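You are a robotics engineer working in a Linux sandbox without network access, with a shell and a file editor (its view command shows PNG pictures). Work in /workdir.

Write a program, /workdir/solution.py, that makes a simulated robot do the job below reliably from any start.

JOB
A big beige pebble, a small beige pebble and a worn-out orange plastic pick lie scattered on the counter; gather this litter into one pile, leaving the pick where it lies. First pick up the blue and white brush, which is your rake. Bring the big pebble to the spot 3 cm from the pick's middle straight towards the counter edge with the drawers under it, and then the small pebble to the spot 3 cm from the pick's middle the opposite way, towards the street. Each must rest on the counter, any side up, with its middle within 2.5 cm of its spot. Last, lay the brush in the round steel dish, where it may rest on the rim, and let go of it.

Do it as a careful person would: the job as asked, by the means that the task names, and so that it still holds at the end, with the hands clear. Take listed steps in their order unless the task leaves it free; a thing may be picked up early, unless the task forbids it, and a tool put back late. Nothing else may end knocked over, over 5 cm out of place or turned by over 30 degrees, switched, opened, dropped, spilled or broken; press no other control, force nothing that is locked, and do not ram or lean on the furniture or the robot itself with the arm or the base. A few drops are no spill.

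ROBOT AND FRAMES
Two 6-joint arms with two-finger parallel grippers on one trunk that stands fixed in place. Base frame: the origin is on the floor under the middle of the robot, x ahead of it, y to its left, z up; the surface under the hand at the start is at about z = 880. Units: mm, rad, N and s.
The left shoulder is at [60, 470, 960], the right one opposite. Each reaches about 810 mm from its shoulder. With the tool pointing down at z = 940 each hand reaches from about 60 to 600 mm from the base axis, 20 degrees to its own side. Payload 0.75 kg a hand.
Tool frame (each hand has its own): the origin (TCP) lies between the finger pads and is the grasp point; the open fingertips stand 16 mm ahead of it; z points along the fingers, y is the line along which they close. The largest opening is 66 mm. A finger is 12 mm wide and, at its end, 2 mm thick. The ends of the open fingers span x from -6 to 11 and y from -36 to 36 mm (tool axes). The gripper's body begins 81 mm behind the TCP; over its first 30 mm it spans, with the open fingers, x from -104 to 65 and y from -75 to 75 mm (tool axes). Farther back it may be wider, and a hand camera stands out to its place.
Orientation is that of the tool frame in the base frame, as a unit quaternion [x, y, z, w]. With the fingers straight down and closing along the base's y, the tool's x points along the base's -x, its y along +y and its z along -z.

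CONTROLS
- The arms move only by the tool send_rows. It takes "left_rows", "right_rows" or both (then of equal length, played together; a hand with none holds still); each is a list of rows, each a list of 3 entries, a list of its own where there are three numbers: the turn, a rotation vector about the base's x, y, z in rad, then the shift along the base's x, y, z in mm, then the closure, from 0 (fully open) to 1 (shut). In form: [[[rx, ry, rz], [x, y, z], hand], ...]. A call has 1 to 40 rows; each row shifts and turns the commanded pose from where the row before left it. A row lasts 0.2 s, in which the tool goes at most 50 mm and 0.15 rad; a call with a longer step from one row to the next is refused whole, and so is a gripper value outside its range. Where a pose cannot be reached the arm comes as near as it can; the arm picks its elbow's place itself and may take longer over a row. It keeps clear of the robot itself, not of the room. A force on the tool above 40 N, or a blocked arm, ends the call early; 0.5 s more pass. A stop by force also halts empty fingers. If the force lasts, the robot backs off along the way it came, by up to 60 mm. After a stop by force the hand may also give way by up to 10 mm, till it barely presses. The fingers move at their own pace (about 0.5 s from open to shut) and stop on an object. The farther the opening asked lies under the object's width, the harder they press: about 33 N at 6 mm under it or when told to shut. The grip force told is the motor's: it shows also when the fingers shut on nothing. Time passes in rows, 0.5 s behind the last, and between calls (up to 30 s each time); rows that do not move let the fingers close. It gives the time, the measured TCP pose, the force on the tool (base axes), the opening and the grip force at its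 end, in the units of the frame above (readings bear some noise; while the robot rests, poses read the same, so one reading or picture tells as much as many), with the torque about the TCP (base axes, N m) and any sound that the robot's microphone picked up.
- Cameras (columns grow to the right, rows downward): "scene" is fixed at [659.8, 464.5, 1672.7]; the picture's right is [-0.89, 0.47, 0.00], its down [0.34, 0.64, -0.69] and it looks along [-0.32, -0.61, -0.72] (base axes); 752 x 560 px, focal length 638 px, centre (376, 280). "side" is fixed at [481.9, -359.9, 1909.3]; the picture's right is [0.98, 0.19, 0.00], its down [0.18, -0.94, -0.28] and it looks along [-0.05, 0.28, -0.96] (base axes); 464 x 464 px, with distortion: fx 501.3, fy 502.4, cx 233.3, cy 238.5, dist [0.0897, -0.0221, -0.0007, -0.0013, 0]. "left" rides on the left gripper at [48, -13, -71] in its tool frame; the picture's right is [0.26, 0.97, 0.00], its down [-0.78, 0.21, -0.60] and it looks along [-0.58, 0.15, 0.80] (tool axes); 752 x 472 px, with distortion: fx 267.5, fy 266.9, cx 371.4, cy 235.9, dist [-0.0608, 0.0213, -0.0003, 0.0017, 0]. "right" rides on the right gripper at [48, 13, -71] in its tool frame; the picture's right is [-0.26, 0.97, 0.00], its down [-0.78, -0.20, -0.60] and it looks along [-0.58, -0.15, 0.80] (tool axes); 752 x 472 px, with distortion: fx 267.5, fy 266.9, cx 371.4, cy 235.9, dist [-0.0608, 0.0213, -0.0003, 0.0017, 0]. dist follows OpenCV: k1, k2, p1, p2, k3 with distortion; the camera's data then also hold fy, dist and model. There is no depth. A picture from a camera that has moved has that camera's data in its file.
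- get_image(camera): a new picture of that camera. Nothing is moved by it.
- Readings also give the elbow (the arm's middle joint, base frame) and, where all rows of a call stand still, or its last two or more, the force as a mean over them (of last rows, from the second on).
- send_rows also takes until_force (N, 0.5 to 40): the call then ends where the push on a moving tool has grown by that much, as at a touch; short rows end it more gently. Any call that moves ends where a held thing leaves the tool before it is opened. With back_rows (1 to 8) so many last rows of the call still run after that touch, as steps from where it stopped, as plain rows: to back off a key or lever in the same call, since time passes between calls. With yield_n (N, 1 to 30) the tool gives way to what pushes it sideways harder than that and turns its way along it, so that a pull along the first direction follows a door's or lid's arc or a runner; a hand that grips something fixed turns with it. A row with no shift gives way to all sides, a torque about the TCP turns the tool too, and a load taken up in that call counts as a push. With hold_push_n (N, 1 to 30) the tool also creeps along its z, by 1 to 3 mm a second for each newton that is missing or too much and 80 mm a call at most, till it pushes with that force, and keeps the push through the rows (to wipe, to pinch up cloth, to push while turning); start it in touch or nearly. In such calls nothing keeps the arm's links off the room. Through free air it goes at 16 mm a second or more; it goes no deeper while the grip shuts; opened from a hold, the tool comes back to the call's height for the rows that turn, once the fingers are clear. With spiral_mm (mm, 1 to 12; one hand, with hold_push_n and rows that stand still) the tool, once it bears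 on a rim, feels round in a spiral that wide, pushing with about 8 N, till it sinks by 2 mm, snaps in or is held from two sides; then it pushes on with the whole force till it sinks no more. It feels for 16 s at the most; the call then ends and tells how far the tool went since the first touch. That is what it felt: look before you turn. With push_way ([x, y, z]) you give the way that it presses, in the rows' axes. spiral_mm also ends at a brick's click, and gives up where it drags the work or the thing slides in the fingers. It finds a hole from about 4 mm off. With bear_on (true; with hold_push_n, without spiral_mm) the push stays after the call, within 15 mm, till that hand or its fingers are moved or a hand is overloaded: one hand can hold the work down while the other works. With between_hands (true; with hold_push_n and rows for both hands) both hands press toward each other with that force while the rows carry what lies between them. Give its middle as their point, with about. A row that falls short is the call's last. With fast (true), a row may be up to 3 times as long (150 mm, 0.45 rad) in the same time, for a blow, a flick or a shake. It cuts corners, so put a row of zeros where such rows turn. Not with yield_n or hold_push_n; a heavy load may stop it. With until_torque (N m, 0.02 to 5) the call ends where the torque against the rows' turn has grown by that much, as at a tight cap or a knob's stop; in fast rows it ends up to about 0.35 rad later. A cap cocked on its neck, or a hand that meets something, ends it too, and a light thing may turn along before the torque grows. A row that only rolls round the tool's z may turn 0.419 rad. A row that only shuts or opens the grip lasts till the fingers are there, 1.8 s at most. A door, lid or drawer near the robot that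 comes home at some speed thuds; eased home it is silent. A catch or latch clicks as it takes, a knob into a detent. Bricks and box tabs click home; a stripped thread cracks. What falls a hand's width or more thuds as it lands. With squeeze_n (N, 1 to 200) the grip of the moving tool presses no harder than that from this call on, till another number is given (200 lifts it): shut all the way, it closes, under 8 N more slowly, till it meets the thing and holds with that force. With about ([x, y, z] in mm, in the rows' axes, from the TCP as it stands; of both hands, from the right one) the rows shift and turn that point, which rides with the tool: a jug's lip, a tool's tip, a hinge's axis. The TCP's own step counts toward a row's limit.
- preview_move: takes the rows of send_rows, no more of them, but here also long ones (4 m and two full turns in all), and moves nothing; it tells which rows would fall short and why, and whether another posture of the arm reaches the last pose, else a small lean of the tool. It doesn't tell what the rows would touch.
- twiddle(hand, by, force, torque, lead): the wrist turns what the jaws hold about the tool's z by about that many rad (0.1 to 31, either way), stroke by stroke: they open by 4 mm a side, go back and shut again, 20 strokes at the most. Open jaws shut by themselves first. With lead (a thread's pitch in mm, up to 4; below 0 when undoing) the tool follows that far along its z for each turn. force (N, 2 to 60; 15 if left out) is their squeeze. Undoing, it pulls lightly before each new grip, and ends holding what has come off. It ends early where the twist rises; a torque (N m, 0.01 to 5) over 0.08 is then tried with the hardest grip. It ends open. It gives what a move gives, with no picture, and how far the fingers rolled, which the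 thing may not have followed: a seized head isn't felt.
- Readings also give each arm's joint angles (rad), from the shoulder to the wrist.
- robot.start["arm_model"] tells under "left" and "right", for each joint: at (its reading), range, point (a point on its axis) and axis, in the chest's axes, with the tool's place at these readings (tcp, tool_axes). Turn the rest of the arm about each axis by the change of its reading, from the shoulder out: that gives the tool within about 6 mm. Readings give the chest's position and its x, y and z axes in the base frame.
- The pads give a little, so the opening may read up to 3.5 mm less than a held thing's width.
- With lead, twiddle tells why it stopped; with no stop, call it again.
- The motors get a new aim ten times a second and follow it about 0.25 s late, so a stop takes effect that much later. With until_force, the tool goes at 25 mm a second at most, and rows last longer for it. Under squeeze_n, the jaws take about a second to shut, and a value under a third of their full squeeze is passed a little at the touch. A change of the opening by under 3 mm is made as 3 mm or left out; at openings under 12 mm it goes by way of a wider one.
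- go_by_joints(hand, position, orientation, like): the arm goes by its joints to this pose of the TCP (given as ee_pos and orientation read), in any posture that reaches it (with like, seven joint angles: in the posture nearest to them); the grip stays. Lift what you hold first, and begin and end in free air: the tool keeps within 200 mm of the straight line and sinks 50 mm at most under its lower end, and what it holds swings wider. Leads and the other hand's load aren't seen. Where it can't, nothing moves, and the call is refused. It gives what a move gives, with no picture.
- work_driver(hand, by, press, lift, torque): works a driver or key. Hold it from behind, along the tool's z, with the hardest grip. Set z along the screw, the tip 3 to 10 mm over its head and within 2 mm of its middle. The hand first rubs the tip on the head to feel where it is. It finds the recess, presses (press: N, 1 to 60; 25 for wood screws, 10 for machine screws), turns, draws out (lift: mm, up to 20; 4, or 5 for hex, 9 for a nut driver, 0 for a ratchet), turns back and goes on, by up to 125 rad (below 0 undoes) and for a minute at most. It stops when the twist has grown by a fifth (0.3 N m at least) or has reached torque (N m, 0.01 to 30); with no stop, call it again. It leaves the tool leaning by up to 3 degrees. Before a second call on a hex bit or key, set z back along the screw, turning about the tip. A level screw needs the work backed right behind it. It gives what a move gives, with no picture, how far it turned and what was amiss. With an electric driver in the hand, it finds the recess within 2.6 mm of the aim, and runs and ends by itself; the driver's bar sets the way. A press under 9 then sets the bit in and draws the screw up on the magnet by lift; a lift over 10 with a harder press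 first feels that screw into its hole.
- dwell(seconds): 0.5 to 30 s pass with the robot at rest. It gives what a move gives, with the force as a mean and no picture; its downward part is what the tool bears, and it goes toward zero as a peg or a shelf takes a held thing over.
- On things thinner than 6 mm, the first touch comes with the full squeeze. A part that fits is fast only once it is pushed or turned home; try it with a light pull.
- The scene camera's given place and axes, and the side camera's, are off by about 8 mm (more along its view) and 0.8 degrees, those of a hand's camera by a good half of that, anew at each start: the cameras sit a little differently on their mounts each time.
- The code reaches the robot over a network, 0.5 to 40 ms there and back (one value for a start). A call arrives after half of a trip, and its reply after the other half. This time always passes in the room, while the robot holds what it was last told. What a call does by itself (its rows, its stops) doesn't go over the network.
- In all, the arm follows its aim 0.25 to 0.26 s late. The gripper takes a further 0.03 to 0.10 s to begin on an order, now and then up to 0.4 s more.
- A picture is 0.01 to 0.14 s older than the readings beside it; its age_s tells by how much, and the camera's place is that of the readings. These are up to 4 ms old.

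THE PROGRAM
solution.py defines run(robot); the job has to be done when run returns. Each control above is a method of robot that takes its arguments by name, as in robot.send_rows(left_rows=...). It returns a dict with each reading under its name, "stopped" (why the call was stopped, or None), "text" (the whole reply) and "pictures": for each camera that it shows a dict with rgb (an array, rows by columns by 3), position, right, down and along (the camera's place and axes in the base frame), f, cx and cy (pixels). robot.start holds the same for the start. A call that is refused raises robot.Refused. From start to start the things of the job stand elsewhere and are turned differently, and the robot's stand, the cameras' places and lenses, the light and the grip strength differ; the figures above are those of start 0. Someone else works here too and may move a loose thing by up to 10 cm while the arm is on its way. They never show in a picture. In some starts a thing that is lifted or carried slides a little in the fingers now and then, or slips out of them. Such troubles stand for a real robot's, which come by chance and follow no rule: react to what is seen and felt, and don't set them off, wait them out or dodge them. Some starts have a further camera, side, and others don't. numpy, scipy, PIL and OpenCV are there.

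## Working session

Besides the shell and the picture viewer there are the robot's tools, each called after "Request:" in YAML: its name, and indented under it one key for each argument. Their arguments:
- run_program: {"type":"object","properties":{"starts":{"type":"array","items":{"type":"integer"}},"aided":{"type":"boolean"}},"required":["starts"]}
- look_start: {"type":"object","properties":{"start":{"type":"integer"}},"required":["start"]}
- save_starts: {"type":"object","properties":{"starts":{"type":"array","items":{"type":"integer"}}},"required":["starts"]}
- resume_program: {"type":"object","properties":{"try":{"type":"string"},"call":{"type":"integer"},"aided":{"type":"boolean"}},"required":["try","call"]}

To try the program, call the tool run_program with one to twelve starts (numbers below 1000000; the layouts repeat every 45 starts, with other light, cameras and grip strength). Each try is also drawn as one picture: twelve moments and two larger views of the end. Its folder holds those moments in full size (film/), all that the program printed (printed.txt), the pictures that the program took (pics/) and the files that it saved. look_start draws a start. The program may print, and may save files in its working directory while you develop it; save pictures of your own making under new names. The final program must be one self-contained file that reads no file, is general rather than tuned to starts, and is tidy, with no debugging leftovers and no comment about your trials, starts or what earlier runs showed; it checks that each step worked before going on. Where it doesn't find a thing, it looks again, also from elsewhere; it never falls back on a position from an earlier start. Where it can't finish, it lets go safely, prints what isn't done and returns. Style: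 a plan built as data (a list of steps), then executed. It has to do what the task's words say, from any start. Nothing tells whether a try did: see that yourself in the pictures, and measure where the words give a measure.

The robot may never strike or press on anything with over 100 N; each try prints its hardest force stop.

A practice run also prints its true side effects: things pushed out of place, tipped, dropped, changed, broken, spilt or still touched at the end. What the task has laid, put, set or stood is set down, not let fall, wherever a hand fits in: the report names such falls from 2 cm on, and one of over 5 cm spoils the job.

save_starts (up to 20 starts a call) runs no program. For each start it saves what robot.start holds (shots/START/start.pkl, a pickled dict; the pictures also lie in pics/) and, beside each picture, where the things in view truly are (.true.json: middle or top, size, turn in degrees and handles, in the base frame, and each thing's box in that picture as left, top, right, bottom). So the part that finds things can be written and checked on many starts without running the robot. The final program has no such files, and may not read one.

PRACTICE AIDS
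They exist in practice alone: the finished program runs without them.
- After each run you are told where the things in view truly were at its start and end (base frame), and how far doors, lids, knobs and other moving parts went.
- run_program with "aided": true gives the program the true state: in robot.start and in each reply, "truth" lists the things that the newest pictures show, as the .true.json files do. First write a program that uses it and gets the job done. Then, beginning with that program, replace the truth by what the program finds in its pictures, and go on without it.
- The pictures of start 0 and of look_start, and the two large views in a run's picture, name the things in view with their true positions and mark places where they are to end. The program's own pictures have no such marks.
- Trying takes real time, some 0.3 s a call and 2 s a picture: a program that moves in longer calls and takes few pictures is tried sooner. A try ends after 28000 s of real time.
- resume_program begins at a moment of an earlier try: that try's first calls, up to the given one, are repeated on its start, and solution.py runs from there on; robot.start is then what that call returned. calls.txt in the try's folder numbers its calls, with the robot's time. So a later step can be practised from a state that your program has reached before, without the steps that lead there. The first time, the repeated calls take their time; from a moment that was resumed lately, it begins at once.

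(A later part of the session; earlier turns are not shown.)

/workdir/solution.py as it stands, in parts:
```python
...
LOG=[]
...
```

View /workdir/view/a.png

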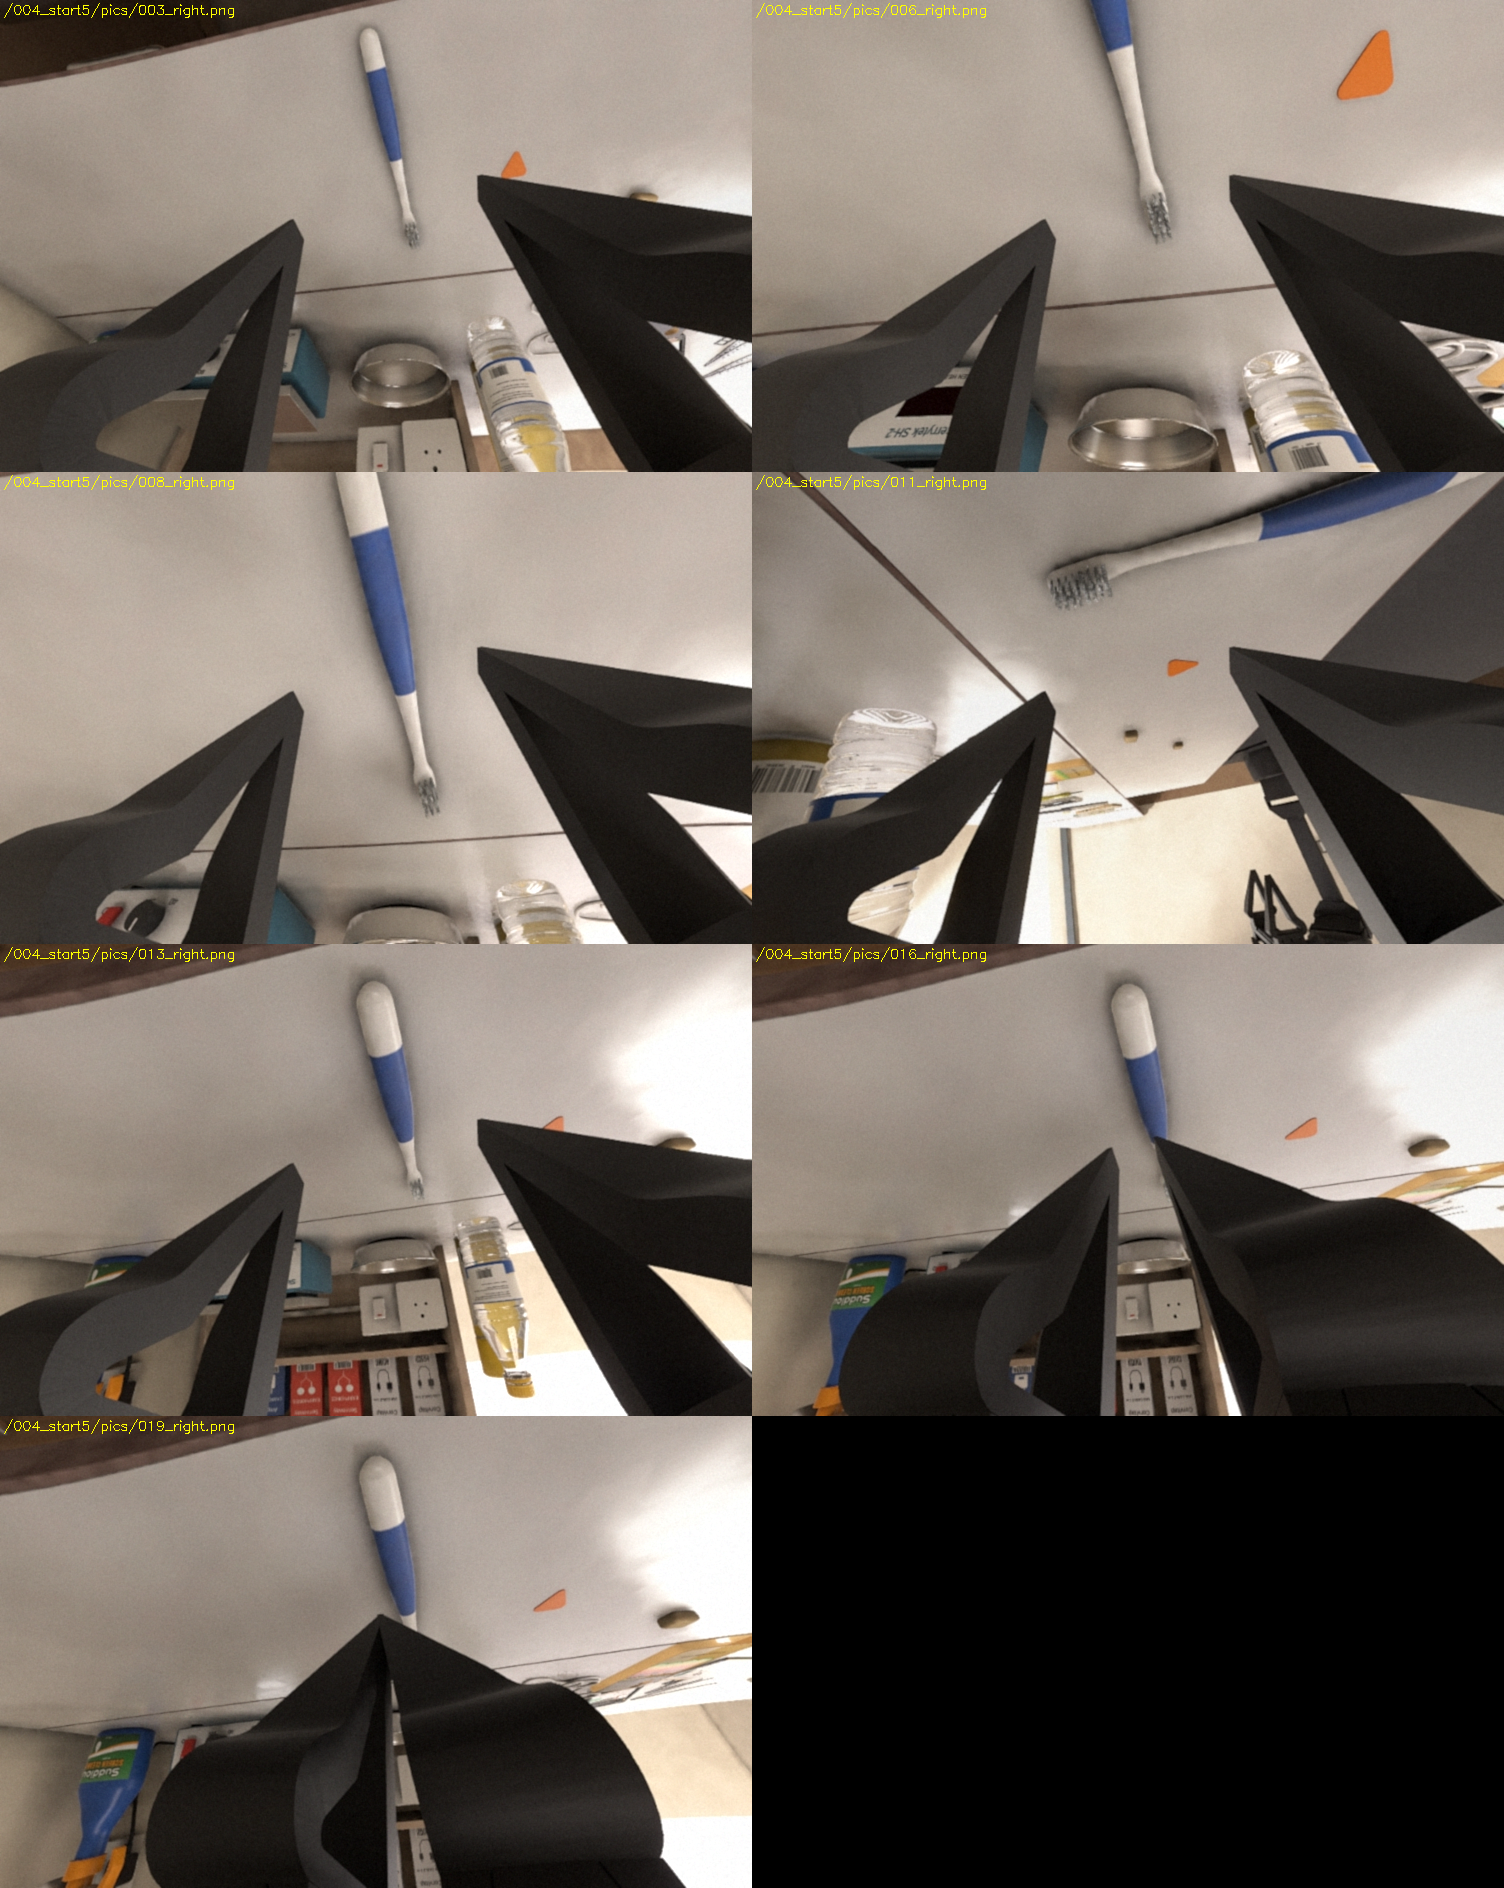

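```bash
cd /workdir; cat > dev/kin.py <<'E'
import numpy as np
from scipy.spatial.transform import Rotation as Rot
def rodr(a,t):
    x,y,z=a; K=np.array([[0,-z,y],[z,0,-x],[-y,x,0]]); return np.eye(3)+np.sin(t)*K+(1-np.cos(t))*K@K
IDX=[0,1,3,4,5,6]
class Arm:
    def __init__(s,start,h):
        m=start['arm_model'][h]
        s.at=np.array(m['at'])[IDX]; s.lim=np.array(m['range'])[IDX]
        c=np.array(start['chest position'])
        s.pt=np.array(m['point'])[IDX]+c; a=np.array(m['axis'])[IDX]; s.ax=a/np.linalg.norm(a,axis=1)[:,None]
        s.p0=np.array(m['tcp'])+c; s.R0=Rot.from_matrix(np.array(m['tool_axes']).T).as_matrix()
    def fk(s,q,full=False):
        R=np.eye(3); t=np.zeros(3); P=[];A=[]
        for i in range(6):
            P.append(R@s.pt[i]+t); A.append(R@s.ax[i])
            Q=rodr(s.ax[i],q[i]-s.at[i]); t=t+R@(s.pt[i]-Q@s.pt[i]); R=R@Q
        if full: return R@s.p0+t,R@s.R0,np.array(P),np.array(A)
        return R@s.p0+t,R@s.R0
E
python3 - <<'E'
import sys; sys.path.insert(0,'dev')
from kin import *; import pickle
np.set_printoptions(suppress=True,precision=2,linewidth=200)
L=pickle.load(open('runs/004_start5/log.pkl','rb'))
A=Arm(L[0][1],'right')
for tag,r in L:
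    if 'right_ee_pos' in r:
        p,R=A.fk(np.array(r['right_joint angles'])[IDX])
        print(tag,p-r['right_ee_pos'],np.degrees((Rot.from_matrix(R)*Rot.from_quat(r['right_orientation']).inv()).as_rotvec()),list(r.keys())[-4:],len(r.get('truth',[])))
    else: print(tag,r['text'],r['taken'],r['pictures'].keys())
print(L[3][1]['truth'])
print({k:v for k,v in L[3][1]['pictures']['right'].items() if k!='rgb'})
print(L[4][1]['truth'])
E
```

```text
start [-0.29  0.35  0.33] [-0.02  0.09  0.01] ['chest axes', 'truth', 'pictures', 'arm_model'] 16
left away [0.03 0.49 0.52] [0.05 0.   0.01] ['chest position', 'chest axes', 'truth', 'pictures'] 16
above [-0.17 -0.2   0.07] [0.02 0.03 0.  ] ['chest position', 'chest axes', 'truth', 'pictures'] 16
a taken  dict_keys(['right'])
head [-0.33  0.11  0.  ] [-0.03  0.03  0.04] ['chest position', 'chest axes', 'truth', 'pictures'] 16
b taken  dict_keys(['right'])
handle [ 0.03 -0.36  0.29] [-0.02 -0.1   0.07] ['chest position', 'chest axes', 'truth', 'pictures'] 16
c taken  dict_keys(['right'])
sideview [ 0.19 -0.1  -0.21] [-0.04  0.05 -0.01] ['chest position', 'chest axes', 'truth', 'pictures'] 16
d taken  dict_keys(['right'])
lean [ 0.22 -0.32 -0.22] [-0.14  0.01 -0.11] ['chest position', 'chest axes', 'truth', 'pictures'] 16
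e taken  dict_keys(['right'])
half [-0.24 -0.12 -0.22] [ 0.    0.08 -0.01] ['chest position', 'chest axes', 'truth', 'pictures'] 16
f taken  dict_keys(['right'])
g taken  dict_keys(['scene'])
shut [0.17 0.15 0.33] [-0.03 -0.08  0.05] ['chest position', 'chest axes', 'truth', 'pictures'] 16
h taken  dict_keys(['right'])
[{'name': 'board brush', 'centre': [340.0, -230.0, 888.0], 'size': [190.0, 15.0, 17.0], 'yaw': 5.0, 'tilt': 0, 'foot_top_z': [880.0, 897.0], 'handles': [[302.0, -234.0, 884.0]]}, {'name': 'pebble', 'centre': [417.0, 0.0, 885.0], 'size': [21.0, 16.0, 11.0], 'yaw': 80.0, 'tilt': 0, 'foot_top_z': [880.0, 891.0]}, {'name': 'repair counter', 'centre': [636.0, 126.0, 441.0], 'size': [1753.0, 811.0, 882.0], 'yaw': -90.0, 'tilt': 0, 'foot_top_z': [0.0, 882.0]}, {'name': 'pebble', 'centre': [354.0, 83.0, 884.0], 'size': [17.0, 13.0, 9.0], 'yaw': -100.0, 'tilt': 0, 'foot_top_z': [880.0, 888.0]}, {'name': 'steel parts dish', 'centre': [668.0, -264.0, 901.0], 'size': [150.0, 146.0, 42.0], 'yaw': -79.0, 'tilt': 0, 'foot_top_z': [880.0, 922.0]}, {'name': 'orange opening pick', 'centre': [363.0, -125.0, 880.0], 'size': [23.0, 24.0, 1.0], 'yaw': -90.0, 'tilt': 0, 'foot_top_z': [880.0, 881.0]}, {'name': 'lid', 'centre': [605.0, -128.0, 1090.0], 'size': [32.0, 32.0, 13.0], 'yaw': 180.0, 'tilt': 0, 'foot_top_z': [1083.0, 1096.0]}, {'name': 'cleaning alcohol bottle', 'centre': [605.0, -128.0, 986.0], 'size': [64.0, 64.0, 213.0], 'yaw': 180.0, 'tilt': 0, 'foot_top_z': [880.0, 1093.0]}, {'name': 'tool drawer', 'centre': [417.0, -63.0, 761.0], 'handles': [[217.0, -63.0, 775.0]], 'moves': 'slides', 'axis': [-1.0, 0.0, 0.0], 'now': 0.0, 'shut_open': [0.0, 340.0]}, {'name': 'heater temperature dial', 'centre': [546.0, -510.0, 917.0], 'moves': 'turns', 'axis': [1.0, 0.0, 0.0], 'pivot':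 [554.0, -510.0, 917.0], 'now': 0.0, 'shut_open': [-135.0, 135.0]}, {'name': 'lid', 'centre': [700.0, -122.0, 1070.0], 'size': [57.0, 57.0, 52.0], 'yaw': 180.0, 'tilt': 0, 'foot_top_z': [1044.0, 1096.0]}, {'name': 'contact cleaner can', 'centre': [700.0, -122.0, 977.0], 'size': [57.0, 57.0, 195.0], 'yaw': 180.0, 'tilt': 0, 'foot_top_z': [880.0, 1075.0]}, {'name': 'ticket drawer', 'centre': [415.0, -515.0, 752.0], 'handles': [[217.0, -515.0, 775.0]], 'moves': 'slides', 'axis': [-1.0, 0.0, 0.0], 'now': 0.0, 'shut_open': [0.0, 340.0]}, {'name': 'yellowed printed case', 'centre': [574.0, 104.0, 885.0], 'size': [80.0, 168.0, 11.0], 'yaw': -91.0, 'tilt': 0, 'foot_top_z': [880.0, 891.0]}, {'name': 'screen heater', 'centre': [625.0, -485.0, 926.0], 'size': [210.0, 140.0, 92.0], 'yaw': -90.0, 'tilt': 0, 'foot_top_z': [880.0, 972.0]}, {'name': 'heater switch', 'centre': [550.0, -558.0, 918.0], 'moves': 'turns', 'axis': [0.0, 1.0, 0.0], 'pivot': [553.0, -558.0, 919.0], 'now': -9.0, 'shut_open': [-9.0, 9.0]}]
{'position': array([ 261.2, -229.3, 1113.4]), 'right': array([0.18, 0.98, 0.01]), 'down': array([ 0.79, -0.15,  0.6 ]), 'along': array([ 0.59, -0.1 , -0.8 ]), 'f': 267.5, 'cx': 371.4, 'cy': 235.9, 'fy': 266.9, 'dist': array([-0.06,  0.02, -0.  ,  0.  ,  0.  ]), 'model': 'radial', 'age_s': 0.045}
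[{'name': 'board brush', 'centre': [340.0, -230.0, 888.0], 'size': [190.0, 15.0, 17.0], 'yaw': 5.0, 'tilt': 0, 'foot_top_z': [880.0, 897.0], 'handles': [[302.0, -234.0, 884.0]]}, {'name': 'pebble', 'centre': [417.0, 0.0, 885.0], 'size': [21.0, 16.0, 11.0], 'yaw': 80.0, 'tilt': 0, 'foot_top_z': [880.0, 891.0]}, {'name': 'repair counter', 'centre': [636.0, 126.0, 441.0], 'size': [1753.0, 811.0, 882.0], 'yaw': -90.0, 'tilt': 0, 'foot_top_z': [0.0, 882.0]}, {'name': 'pebble', 'centre': [354.0, 83.0, 884.0], 'size': [17.0, 13.0, 9.0], 'yaw': -100.0, 'tilt': 0, 'foot_top_z': [880.0, 888.0]}, {'name': 'steel parts dish', 'centre': [668.0, -264.0, 901.0], 'size': [150.0, 146.0, 42.0], 'yaw': -79.0, 'tilt': 0, 'foot_top_z': [880.0, 922.0]}, {'name': 'orange opening pick', 'centre': [363.0, -125.0, 880.0], 'size': [23.0, 24.0, 1.0], 'yaw': -90.0, 'tilt': 0, 'foot_top_z': [880.0, 881.0]}, {'name': 'cleaning alcohol bottle', 'centre': [605.0, -128.0, 986.0], 'size': [64.0, 64.0, 213.0], 'yaw': 180.0, 'tilt': 0, 'foot_top_z': [880.0, 1093.0]}, {'name': 'tool drawer', 'centre': [417.0, -63.0, 761.0], 'handles': [[217.0, -63.0, 775.0]], 'moves': 'slides', 'axis': [-1.0, 0.0, 0.0], 'now': 0.0, 'shut_open': [0.0, 340.0]}, {'name': 'lid', 'centre': [605.0, -128.0, 1090.0], 'size': [32.0, 32.0, 13.0], 'yaw': 180.0, 'tilt': 0, 'foot_top_z': [1083.0, 1096.0]}, {'name': 'heater temperature dial', 'centre': [546.0, -510.0, 917.0], 'moves': 'turns', 'axis': [1.0, 0.0, 0.0], 'pivot': [554.0, -510.0, 917.0], 'now': 0.0, 'shut_open': [-135.0, 135.0]}, {'name': 'contact cleaner can', 'centre': [700.0, -122.0, 977.0], 'size': [57.0, 57.0, 195.0], 'yaw': 180.0, 'tilt': 0, 'foot_top_z': [880.0, 1075.0]}, {'name': 'white usb cable', 'centre': [623.0, 0.0, 885.0], 'corners': [[725.0, 77.0, 883.0], [655.0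, 76.0, 892.0], [553.0, -71.0, 882.0], [680.0, -58.0, 882.0]], 'top_z': 892.0}, {'name': 'screen heater', 'centre': [625.0, -485.0, 926.0], 'size': [210.0, 140.0, 92.0], 'yaw': -90.0, 'tilt': 0, 'foot_top_z': [880.0, 972.0]}, {'name': 'ticket drawer', 'centre': [415.0, -515.0, 752.0], 'handles': [[217.0, -515.0, 775.0]], 'moves': 'slides', 'axis': [-1.0, 0.0, 0.0], 'now': 0.0, 'shut_open': [0.0, 340.0]}, {'name': 'lid', 'centre': [700.0, -122.0, 1070.0], 'size': [57.0, 57.0, 52.0], 'yaw': 180.0, 'tilt': 0, 'foot_top_z': [1044.0, 1096.0]}, {'name': 'heater switch', 'centre': [550.0, -558.0, 918.0], 'moves': 'turns', 'axis': [0.0, 1.0, 0.0], 'pivot': [553.0, -558.0, 919.0], 'now': -9.0, 'shut_open': [-9.0, 9.0]}]
```

```bash
cd /workdir; cat > dev/exp_head.py <<'E'
import numpy as np, pickle, time
from scipy.spatial.transform import Rotation as Rot
E
sed -n '3,$p' dev/kin.py >> dev/exp_head.py; cat >> dev/exp_head.py <<'E'
    def ik(s,p,R,q):
        q=q.copy()
        for it in range(60):
            x,X,P,A=s.fk(q,True)
            e=np.r_[(p-x)/200,Rot.from_matrix(R@X.T).as_rotvec()]
            if np.linalg.norm(e)<1e-4: return q
            J=np.r_[np.cross(A,x-P).T/200,A.T]
            d=np.linalg.solve(J.T@J+1e-4*np.eye(6),J.T@e); q+=d*min(1,0.4/np.abs(d).max())
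        return None
D=Rot.from_quat([0,1,0,0])
def ori(yaw,lean=0,roll=0): return Rot.from_euler('z',yaw)*Rot.from_euler('x',roll)*Rot.from_euler('y',-lean)*D
class X:
    def __init__(s,robot):
        np.set_printoptions(suppress=True,precision=1,linewidth=200)
        s.robot=robot; s.r=robot.start; s.LOG=[('start',robot.start)]
        s.cmd={h:list(s.pose(h)) for h in('left','right')}; s.g={'left':0,'right':0}
        s.arm={h:Arm(robot.start,h) for h in s.cmd}
    def pose(s,h): return np.array(s.r[h+'_ee_pos']),Rot.from_quat(s.r[h+'_orientation'])
    def q(s,h): return np.array(s.r[h+'_joint angles'])[IDX]
    def truth(s,n): return [t for t in s.r['truth'] if t['name']==n]
    def path(s,h,p,R):
        p0,R0=s.cmd[h]; q=s.q(h); A=s.arm[h]; dr=(R*R0.inv()).as_rotvec()
        for t in np.linspace(0,1,12)[1:]:
            q=A.ik(p0+(p-p0)*t,(Rot.from_rotvec(dr*t)*R0).as_matrix(),q)
            if q is None or (q<A.lim[:,0]+0.08).any() or (q>A.lim[:,1]-0.08).any() or q[4]<0.3 or q[2]<0.5: return None
        return q
    def go(s,h,p,R,tag='',g=None,step=30,rest=1,**k):
        if g is not None: s.g[h]=g
        g=s.g[h]
        p0,R0=s.cmd[h]; dp=np.array(p)-p0; dr=(R*R0.inv()).as_rotvec()
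        n=int(max(1,np.ceil(np.linalg.norm(dp)/step),np.ceil(np.linalg.norm(dr)/0.12)))
        rows=[[list(dr/n),list(dp/n),g]]*n+[[[0,0,0],[0,0,0],g]]*rest
        r=s.robot.send_rows(**{h+'_rows':rows},**k); s.r=r; s.cmd[h]=[np.array(p,float),R]
        r['cmd']=(h,np.array(p,float),R.as_quat()); s.LOG.append((tag,r))
        q,Q=s.pose(h)
        print(tag,q,'err',q-p,np.degrees((Q*R.inv()).as_rotvec()),'F',r[h+'_wrist_force'],'w',r[h+'_width'],r['stopped'],r['clock'])
        return r
    def pic(s,c,tag='pic'):
        r=s.robot.get_image(camera=c); s.LOG.append((tag,r)); return r
    def save(s): pickle.dump(s.LOG,open('log.pkl','wb'))
E
cat > dev/exp2.py <<'E'
def run(robot):
    x=X(robot); H='right'
    x.go('left',[200,330,1100],D,'left away')
    b=x.truth('board brush')[0]; c=np.array(b['centre']); yaw=np.radians(b['yaw']); u=np.array([np.cos(yaw),np.sin(yaw),0])
    G=np.array([0,0,11.]); R=ori(yaw,0.45)
    grip=c-u*35; grip[2]=885
    p=grip-R.apply(G)
    x.go(H,p+[0,0,120],R,'above'); 
    x.go(H,p+[0,0,30],R,'near'); x.pic(H)
    e=x.pose(H)[0]-x.cmd[H][0]
    p=p-[e[0],e[1],0]
    x.go(H,p+[0,0,22],R,'near2',step=4)
    r=x.go(H,p+[0,0,-25],R,'touch',step=3,rest=0,until_force=8); print(r['text']); x.pic(H)
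    zt=x.pose(H)[0][2]
    for i in range(3):
        r=robot.send_rows(right_rows=[[[0,0,0],[0,0,1.5],0]]*2); x.r=r; x.LOG.append(('up',r)); print('up',r['right_ee_pos'],r['right_wrist_force'])
        if r['right_ee_pos'][2]>zt+1: break
    x.cmd[H]=list(x.pose(H))
    x.go(H,*x.cmd[H],'shut',g=1,rest=3); print(x.truth('board brush')); x.pic(H)
    x.go(H,x.cmd[H][0]+[0,0,80],R,'lift',step=15); print(x.truth('board brush')); x.pic(H); x.pic('scene')
    rng=np.random.default_rng(1); n=0
    for it in range(3000):
        head=np.array([rng.uniform(230,520),rng.uniform(-350,200),rng.uniform(930,980)])
        R=ori(rng.uniform(-np.pi,np.pi),0.45-rng.uniform(0,0.35),rng.uniform(-0.3,0.3))
        p=head-R.apply(G+ori(0,0.45).inv().apply([120,0,0]))
        if not 200<p[0]<440 or (R*x.cmd[H][1].inv()).magnitude()>1.3 or np.linalg.norm(p-x.cmd[H][0])>350: continue
        if x.path(H,p,R) is None: continue
        x.go(H,p,R,'pose'); print(x.truth('board brush'))
        if n%3==0: x.pic(H)
        n+=1
        if n>=45: break
    x.save()
E
cat dev/exp_head.py dev/exp2.py > solution.py
```

```text
(no output)
```

Request:
run_program:
  starts: [5,1,9]
  aided: true

```text
start 5: the program ran to its end; ended at 117 s after 75 calls; force stops 0; side effects: board brush is still touched; picture: runs/005_start5/film.png
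truly, at the start (base frame, mm): board brush middle [340.0, -230.0, 888.0], turned 5.0 degrees; pebble middle [417.0, 0.0, 885.0], turned 80.0 degrees; repair counter middle [636.0, 126.0, 441.0], turned -90.0 degrees; pebble middle [354.0, 83.0, 884.0], turned -100.0 degrees; steel parts dish middle [668.0, -264.0, 901.0], turned -79.0 degrees; orange opening pick middle [363.0, -125.0, 880.0], turned -90.0 degrees; yellowed printed case middle [574.0, 104.0, 885.0], turned -91.0 degrees; lid middle [605.0, -128.0, 1090.0], turned 180.0 degrees; tool drawer middle [417.0, -63.0, 761.0], slid to 0.0 (shut 0.0, open 340.0); cleaning alcohol bottle middle [605.0, -128.0, 986.0], turned 180.0 degrees; white usb cable middle [623.0, 0.0, 885.0]; heater temperature dial middle [546.0, -510.0, 917.0], turned to 0.0 degrees (shut -135.0, open 135.0); silver foil battery middle [625.0, 199.0, 885.0], turned -109.0 degrees; lid middle [700.0, -122.0, 1070.0], turned 180.0 degrees; heater switch middle [550.0, -558.0, 918.0], turned to -9.0 degrees (shut -9.0, open 9.0); screen heater middle [625.0, -485.0, 926.0], turned -90.0 degrees
truly, at the end (base frame, mm): board brush middle [314.0, -111.0, 976.0], turned 45.0 degrees; pebble middle [417.0, 0.0, 885.0], turned 80.0 degrees; repair counter middle [636.0, 126.0, 441.0], turned -90.0 degrees; pebble middle [353.0, 82.0, 884.0], turned -101.0 degrees; steel parts dish middle [668.0, -264.0, 901.0], turned -79.0 degrees; orange opening pick middle [363.0, -125.0, 880.0], turned -90.0 degrees; tool drawer middle [417.0, -63.0, 761.0], slid to 0.0 (shut 0.0, open 340.0); cleaning alcohol bottle middle [605.0, -128.0, 986.0], turned 180.0 degrees; lid middle [605.0, -128.0, 1090.0], turned 180.0 degrees; white usb cable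 middle [623.0, 0.0, 885.0]; yellowed printed case middle [574.0, 104.0, 885.0], turned -91.0 degrees; contact cleaner can middle [700.0, -122.0, 977.0], turned 180.0 degrees; battery drawer middle [416.0, -63.0, 618.0], slid to 0.0 (shut 0.0, open 340.0); lid middle [700.0, -122.0, 1070.0], turned 180.0 degrees; usb cable plug middle [681.0, 14.0, 884.0], turned -128.0 degrees
truly, parts that move: tool drawer slides from 0 (shut) to 340 (open) mm: 0 at the start, 0 to 0 on the way, 0 at the end; heater temperature dial turns from -135 (shut) to 135 (open) degrees: 0 at the start, 0 to 0 on the way, 0 at the end; heater switch turns from -9 (shut) to 9 (open) degrees: -9 at the start, -9 to -9 on the way, -9 at the end; screen cleaner trigger turns from 0 (shut) to 20 (open) degrees: -0 at the start, -0 to -0 on the way, -0 at the end; ticket drawer slides from 0 (shut) to 340 (open) mm: 0 at the start, 0 to 0 on the way, 0 at the end; battery drawer slides from 0 (shut) to 340 (open) mm: 0 at the start, 0 to 0 on the way, 0 at the end; hutch socket switch turns from -8 (shut) to 8 (open) degrees: -8 at the start, -8 to -8 on the way, -8 at the end
8 -0.9] F [-13.3, 2.2, -6.8] w 10.6 None 97.8
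[{'name': 'board brush', 'centre': [319.0, -446.0, 996.0], 'size': [190.0, 15.0, 17.0], 'yaw': 99.0, 'tilt': 32, 'foot_top_z': [948.0, 1043.0], 'handles': [[323.0, -482.0, 1007.0]]}]
pose [ 358.2 -413.4  979. ] err [0.1 5.7 4.7] [ 1.9  1.6 -0.2] F [14.3, -1.6, 1.5] w 10.6 None 100.1
[{'name': 'board brush', 'centre': [355.0, -411.0, 964.0], 'size': [190.0, 15.0, 17.0], 'yaw': 45.0, 'tilt': 37, 'foot_top_z': [908.0, 1020.0], 'handles': [[329.0, -435.0, 979.0]]}]
pose [ 421.1 -298.1 1004. ] err [-3.5  4.5  5.6] [ 1.1  1.9 -1. ] F [-12.9, -7.0, -6.6] w 10.6 None 102.5
[{'name': 'board brush', 'centre': [423.0, -303.0, 988.0], 'size': [190.0, 15.0, 17.0], 'yaw': 82.0, 'tilt': 35, 'foot_top_z': [927.0, 1048.0], 'handles': [[418.0, -336.0, 1006.0]]}]
pose [314.3  24.2 952.1] err [-0.6  1.4  2.4] [ 1.   1.1 -0. ] F [-7.8, -19.5, -3.2] w 10.6 None 105.6
[{'name': 'board brush', 'centre': [319.0, 19.0, 934.0], 'size': [190.0, 15.0, 17.0], 'yaw': 54.0, 'tilt': 23, 'foot_top_z': [889.0, 979.0], 'handles': [[298.0, -11.0, 945.0]]}]
pose [ 344.7 -285.8  990.7] err [0.4 7.3 5.7] [ 0.9  0.6 -0.4] F [12.2, 6.0, -0.4] w 10.3 None 108.5
[{'name': 'board brush', 'centre': [343.0, -283.0, 975.0], 'size': [190.0, 15.0, 17.0], 'yaw': 27.0, 'tilt': 29, 'foot_top_z': [936.0, 1013.0], 'handles': [[309.0, -298.0, 982.0]]}]
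pose [ 383.4  -70.6 1004.5] err [-1.8  5.   3.4] [ 0.9  1.  -1.1] F [-16.6, -17.0, -7.8] w 10.1 None 110.8
[{'name': 'board brush', 'centre': [377.0, -78.0, 991.0], 'size': [190.0, 15.0, 17.0], 'yaw': 62.0, 'tilt': 39, 'foot_top_z': [930.0, 1052.0], 'handles': [[360.0, -107.0, 1009.0]]}]
pose [414.3  30.  990.7] err [ 2.5  3.4 -0. ] [-0.1  2.3 -0.8] F [-8.3, -11.3, -0.6] w 9.8 None 113.0
[{'name': 'board brush', 'centre': [414.0, 20.0, 975.0], 'size': [190.0, 15.0, 17.0], 'yaw': 100.0, 'tilt': 20, 'foot_top_z': [938.0, 1012.0], 'handles': [[420.0, -17.0, 982.0]]}]
pose [394.8  49.4 925.1] err [  0.8   3.6 -20.7] [-0.6  2.4  0.2] F [14.0, 19.6, 0.3] w 9.8 None 115.0
[{'name': 'board brush', 'centre': [392.0, 41.0, 909.0], 'size': [190.0, 15.0, 17.0], 'yaw': 59.0, 'tilt': 17, 'foot_top_z': [878.0, 940.0], 'handles': [[372.0, 9.0, 914.0]]}]
pose [ 321.6 -105.2  990.5] err [ 1.5  6.6 -5.6] [-0.1  1.4  0.1] F [11.9, 13.7, 2.8] w 9.6 None 117.1
[{'name': 'board brush', 'centre': [314.0, -111.0, 976.0], 'size': [190.0, 15.0, 17.0], 'yaw': 45.0, 'tilt': 26, 'foot_top_z': [944.0, 1008.0], 'handles': [[286.0, -137.0, 981.0]]}]

start 1: the program ran to its end; ended at 120 s after 75 calls; force stops 0; side effects: board brush is still touched; picture: runs/005_start1/film.png
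truly, at the start (base frame, mm): board brush middle [383.0, -311.0, 888.0], turned -62.0 degrees; pebble middle [263.0, 137.0, 885.0], turned -48.0 degrees; repair counter middle [636.0, 126.0, 441.0], turned -90.0 degrees; pebble middle [419.0, 61.0, 884.0], turned -178.0 degrees; steel parts dish middle [576.0, -262.0, 901.0], turned 98.0 degrees; orange opening pick middle [314.0, -63.0, 880.0], turned -90.0 degrees; lid middle [605.0, -128.0, 1090.0], turned 180.0 degrees; cleaning alcohol bottle middle [605.0, -128.0, 986.0], turned 180.0 degrees; tool drawer middle [417.0, -63.0, 761.0], slid to 0.0 (shut 0.0, open 340.0); yellowed printed case middle [574.0, 104.0, 885.0], turned -91.0 degrees; heater temperature dial middle [546.0, -510.0, 917.0], turned to 0.0 degrees (shut -135.0, open 135.0); screen heater middle [625.0, -485.0, 926.0], turned -90.0 degrees; lid middle [700.0, -122.0, 1070.0], turned 180.0 degrees; heater switch middle [550.0, -558.0, 918.0], turned to -9.0 degrees (shut -9.0, open 9.0); white usb cable middle [623.0, 0.0, 885.0]; contact cleaner can middle [700.0, -122.0, 977.0], turned 180.0 degrees
truly, at the end (base frame, mm): board brush middle [328.0, -103.0, 973.0], turned 42.0 degrees; pebble middle [263.0, 137.0, 885.0], turned -48.0 degrees; repair counter middle [636.0, 126.0, 441.0], turned -90.0 degrees; pebble middle [419.0, 61.0, 884.0], turned -178.0 degrees; steel parts dish middle [576.0, -262.0, 901.0], turned 98.0 degrees; orange opening pick middle [314.0, -63.0, 880.0], turned -90.0 degrees; tool drawer middle [417.0, -63.0, 761.0], slid to 0.0 (shut 0.0, open 340.0); cleaning alcohol bottle middle [605.0, -128.0, 986.0], turned 180.0 degrees; lid middle [605.0, -128.0, 1090.0], turned 180.0 degrees; white usb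 cable middle [623.0, 0.0, 885.0]; yellowed printed case middle [574.0, 104.0, 885.0], turned -91.0 degrees; contact cleaner can middle [700.0, -122.0, 977.0], turned 180.0 degrees; battery drawer middle [416.0, -63.0, 618.0], slid to 0.0 (shut 0.0, open 340.0); lid middle [700.0, -122.0, 1070.0], turned 180.0 degrees; usb cable plug middle [681.0, 14.0, 884.0], turned -128.0 degrees
truly, parts that move: tool drawer slides from 0 (shut) to 340 (open) mm: 0 at the start, 0 to 0 on the way, 0 at the end; heater temperature dial turns from -135 (shut) to 135 (open) degrees: 0 at the start, 0 to 0 on the way, 0 at the end; heater switch turns from -9 (shut) to 9 (open) degrees: -9 at the start, -9 to -9 on the way, -9 at the end; screen cleaner trigger turns from 0 (shut) to 20 (open) degrees: -0 at the start, -0 to -0 on the way, -0 at the end; hutch socket switch turns from -8 (shut) to 8 (open) degrees: -8 at the start, -8 to -8 on the way, -8 at the end; battery drawer slides from 0 (shut) to 340 (open) mm: 0 at the start, 0 to 0 on the way, 0 at the end
.2  2.1 -0.5] F [-14.0, 2.2, -6.8] w 12.2 None 100.7
[{'name': 'board brush', 'centre': [319.0, -430.0, 993.0], 'size': [190.0, 15.0, 17.0], 'yaw': 97.0, 'tilt': 31, 'foot_top_z': [949.0, 1037.0], 'handles': [[322.0, -466.0, 1003.0]]}]
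pose [ 359.5 -416.1  979.6] err [1.4 3.  5.3] [ 1.   3.5 -0.3] F [12.9, -2.6, 0.5] w 12.2 None 103.0
[{'name': 'board brush', 'centre': [368.0, -402.0, 958.0], 'size': [190.0, 15.0, 17.0], 'yaw': 43.0, 'tilt': 36, 'foot_top_z': [905.0, 1012.0], 'handles': [[341.0, -425.0, 972.0]]}]
pose [ 422.7 -300.3 1004.9] err [-1.9  2.3  6.5] [-1.1  2.6 -1.4] F [-14.7, -6.2, -5.3] w 12.2 None 105.3
[{'name': 'board brush', 'centre': [426.0, -290.0, 981.0], 'size': [190.0, 15.0, 17.0], 'yaw': 82.0, 'tilt': 32, 'foot_top_z': [923.0, 1038.0], 'handles': [[421.0, -324.0, 997.0]]}]
pose [315.2  23.3 954. ] err [0.3 0.5 4.3] [-0.7  2.6 -0.5] F [-9.1, -20.6, -4.6] w 12.2 None 108.5
[{'name': 'board brush', 'centre': [329.0, 30.0, 931.0], 'size': [190.0, 15.0, 17.0], 'yaw': 54.0, 'tilt': 21, 'foot_top_z': [889.0, 973.0], 'handles': [[308.0, 0.0, 941.0]]}]
pose [ 347.2 -288.5  988.6] err [2.9 4.6 3.6] [ 0.8  2.9 -0.1] F [14.3, 7.8, 1.2] w 12.1 None 111.4
[{'name': 'board brush', 'centre': [361.0, -277.0, 970.0], 'size': [190.0, 15.0, 17.0], 'yaw': 25.0, 'tilt': 30, 'foot_top_z': [935.0, 1006.0], 'handles': [[327.0, -292.0, 976.0]]}]
pose [ 386.5  -73.9 1004.9] err [1.3 1.7 3.8] [-0.5  2.7 -1.2] F [-17.4, -18.8, -9.0] w 12.1 None 113.7
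[{'name': 'board brush', 'centre': [389.0, -65.0, 983.0], 'size': [190.0, 15.0, 17.0], 'yaw': 61.0, 'tilt': 38, 'foot_top_z': [925.0, 1042.0], 'handles': [[371.0, -95.0, 1000.0]]}]
pose [410.9  21.4 993.4] err [-0.9 -5.2  2.7] [-3.   3.4 -3.8] F [-11.3, -12.2, -2.5] w 12.1 None 115.7
[{'name': 'board brush', 'centre': [408.0, 33.0, 975.0], 'size': [190.0, 15.0, 17.0], 'yaw': 97.0, 'tilt': 20, 'foot_top_z': [940.0, 1009.0], 'handles': [[412.0, -5.0, 981.0]]}]
pose [391.4  41.7 927. ] err [ -2.6  -4.1 -18.8] [-2.2  5.  -3. ] F [11.0, 14.3, -1.5] w 12.1 None 117.6
[{'name': 'board brush', 'centre': [401.0, 52.0, 908.0], 'size': [190.0, 15.0, 17.0], 'yaw': 56.0, 'tilt': 18, 'foot_top_z': [878.0, 939.0], 'handles': [[379.0, 21.0, 913.0]]}]
pose [ 318.2 -114.4  990.6] err [-1.9 -2.6 -5.5] [-1.1  4.8 -2.7] F [12.0, 14.5, 2.2] w 12.1 None 119.7
[{'name': 'board brush', 'centre': [328.0, -103.0, 973.0], 'size': [190.0, 15.0, 17.0], 'yaw': 42.0, 'tilt': 28, 'foot_top_z': [940.0, 1005.0], 'handles': [[299.0, -127.0, 978.0]]}]

start 9: the program ran to its end; ended at 122 s after 75 calls; force stops 0; side effects: board brush is still touched; picture: runs/005_start9/film.png
truly, at the start (base frame, mm): board brush middle [390.0, -217.0, 888.0], turned 109.0 degrees; pebble middle [388.0, 151.0, 885.0], turned -21.0 degrees; repair counter middle [636.0, 176.0, 441.0], turned -90.0 degrees; pebble middle [485.0, -39.0, 884.0], turned -94.0 degrees; steel parts dish middle [647.0, -207.0, 901.0], turned 91.0 degrees; orange opening pick middle [419.0, 46.0, 880.0], turned -90.0 degrees; yellowed printed case middle [574.0, 154.0, 885.0], turned -91.0 degrees; tool drawer middle [417.0, -13.0, 761.0], slid to 0.0 (shut 0.0, open 340.0); lid middle [605.0, -78.0, 1090.0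], turned 180.0 degrees; white usb cable middle [623.0, 50.0, 885.0]; cleaning alcohol bottle middle [605.0, -78.0, 986.0], turned -180.0 degrees; silver foil battery middle [625.0, 249.0, 885.0], turned -109.0 degrees; usb cable plug middle [681.0, 64.0, 884.0], turned -128.0 degrees; lid middle [700.0, -72.0, 1070.0], turned 180.0 degrees; gold precision screwdriver middle [610.0, 366.0, 885.0], turned 96.0 degrees; contact cleaner can middle [700.0, -72.0, 977.0], turned 180.0 degrees
truly, at the end (base frame, mm): board brush middle [418.0, 68.0, 908.0], turned 58.0 degrees; pebble middle [388.0, 151.0, 885.0], turned -21.0 degrees; repair counter middle [636.0, 176.0, 441.0], turned -90.0 degrees; pebble middle [485.0, -39.0, 884.0], turned -94.0 degrees; steel parts dish middle [647.0, -207.0, 901.0], turned 91.0 degrees; orange opening pick middle [419.0, 46.0, 880.0], turned -90.0 degrees; yellowed printed case middle [574.0, 154.0, 885.0], turned -91.0 degrees; white usb cable middle [623.0, 50.0, 885.0]; cleaning alcohol bottle middle [605.0, -78.0, 986.0], turned -180.0 degrees; usb cable plug middle [681.0, 64.0, 884.0], turned -128.0 degrees; lid middle [605.0, -78.0, 1090.0], turned 180.0 degrees; silver foil battery middle [625.0, 249.0, 885.0], turned -109.0 degrees; contact cleaner can middle [700.0, -72.0, 977.0], turned 180.0 degrees; lid middle [700.0, -72.0, 1070.0], turned 180.0 degrees; small cable plug middle [740.0, 129.0, 883.0], turned -83.0 degrees; white battery middle [726.0, 191.0, 885.0], turned -66.0 degrees
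truly, parts that move: tool drawer slides from 0 (shut) to 340 (open) mm: 0 at the start, 0 to 0 on the way, 0 at the end; heater temperature dial turns from -135 (shut) to 135 (open) degrees: 0 at the start, 0 to 0 on the way, 0 at the end; heater switch turns from -9 (shut) to 9 (open) degrees: -9 at the start, -9 to -9 on the way, -9 at the end; ticket drawer slides from 0 (shut) to 340 (open) mm: 0 at the start, 0 to 0 on the way, 0 at the end; hutch socket switch turns from -8 (shut) to 8 (open) degrees: -8 at the start, -8 to -8 on the way, -8 at the end; screen cleaner trigger turns from 0 (shut) to 20 (open) degrees: -0 at the start, -0 to -0 on the way, -0 at the end; battery drawer slides from 0 (shut) to 340 (open) mm: 0 at the start, 0 to 0 on the way, 0 at the end
] F [-3.0, -5.1, -4.4] w 13.9 None 102.1
[{'name': 'board brush', 'centre': [320.0, -194.0, 964.0], 'size': [190.0, 15.0, 17.0], 'yaw': 82.0, 'tilt': 27, 'foot_top_z': [916.0, 1012.0], 'handles': [[316.0, -230.0, 976.0]]}]
pose [ 327.3 -457.7 1010.5] err [ 1.  -5.1  7.7] [ 0.4 -0.4 -2.5] F [-12.4, 3.4, -6.2] w 13.9 None 104.7
[{'name': 'board brush', 'centre': [325.0, -421.0, 990.0], 'size': [190.0, 15.0, 17.0], 'yaw': 94.0, 'tilt': 22, 'foot_top_z': [956.0, 1024.0], 'handles': [[327.0, -458.0, 996.0]]}]
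pose [ 363.5 -425.1  978. ] err [ 5.4 -6.   3.7] [-0.8  0.7 -1.8] F [15.5, -2.2, 3.9] w 13.9 None 107.0
[{'name': 'board brush', 'centre': [388.0, -401.0, 954.0], 'size': [190.0, 15.0, 17.0], 'yaw': 40.0, 'tilt': 27, 'foot_top_z': [911.0, 997.0], 'handles': [[359.0, -424.0, 964.0]]}]
pose [ 425.9 -311.6 1002.9] err [ 1.3 -9.   4.5] [ 0.6 -0.4 -2.4] F [-14.0, -5.8, -5.2] w 13.9 None 109.3
[{'name': 'board brush', 'centre': [433.0, -281.0, 976.0], 'size': [190.0, 15.0, 17.0], 'yaw': 81.0, 'tilt': 25, 'foot_top_z': [928.0, 1023.0], 'handles': [[428.0, -317.0, 988.0]]}]
pose [318.7  12.3 953.7] err [  3.8 -10.5   4. ] [-0.7 -0.5 -2. ] F [-7.8, -20.8, -4.6] w 13.9 None 112.5
[{'name': 'board brush', 'centre': [340.0, 37.0, 930.0], 'size': [190.0, 15.0, 17.0], 'yaw': 55.0, 'tilt': 15, 'foot_top_z': [898.0, 963.0], 'handles': [[318.0, 6.0, 936.0]]}]
pose [ 350.8 -299.2  987.2] err [ 6.5 -6.1  2.2] [-1.3  0.6 -2.4] F [12.0, 7.9, 1.0] w 13.9 None 115.4
[{'name': 'board brush', 'centre': [383.0, -281.0, 968.0], 'size': [190.0, 15.0, 17.0], 'yaw': 24.0, 'tilt': 25, 'foot_top_z': [938.0, 999.0], 'handles': [[347.0, -295.0, 973.0]]}]
pose [ 388.9  -84.  1004.7] err [ 3.7 -8.4  3.6] [-1.3 -0.8 -2.4] F [-17.0, -16.7, -9.3] w 13.9 None 117.7
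[{'name': 'board brush', 'centre': [399.0, -58.0, 977.0], 'size': [190.0, 15.0, 17.0], 'yaw': 61.0, 'tilt': 34, 'foot_top_z': [923.0, 1031.0], 'handles': [[381.0, -88.0, 992.0]]}]
pose [418.8  17.9 991.3] err [ 7.  -8.7  0.6] [-0.3  0.2 -2.8] F [-23.2, -26.2, -10.4] w 13.9 None 119.9
[{'name': 'board brush', 'centre': [414.0, 52.0, 975.0], 'size': [190.0, 15.0, 17.0], 'yaw': 98.0, 'tilt': 14, 'foot_top_z': [947.0, 1003.0], 'handles': [[419.0, 15.0, 978.0]]}]
pose [399.1  39.2 927.3] err [  5.1  -6.6 -18.5] [-2.2  0.9 -2.2] F [10.7, 16.3, 0.1] w 13.9 None 121.8
[{'name': 'board brush', 'centre': [418.0, 68.0, 908.0], 'size': [190.0, 15.0, 17.0], 'yaw': 58.0, 'tilt': 16, 'foot_top_z': [878.0, 938.0], 'handles': [[397.0, 36.0, 912.0]]}]
```

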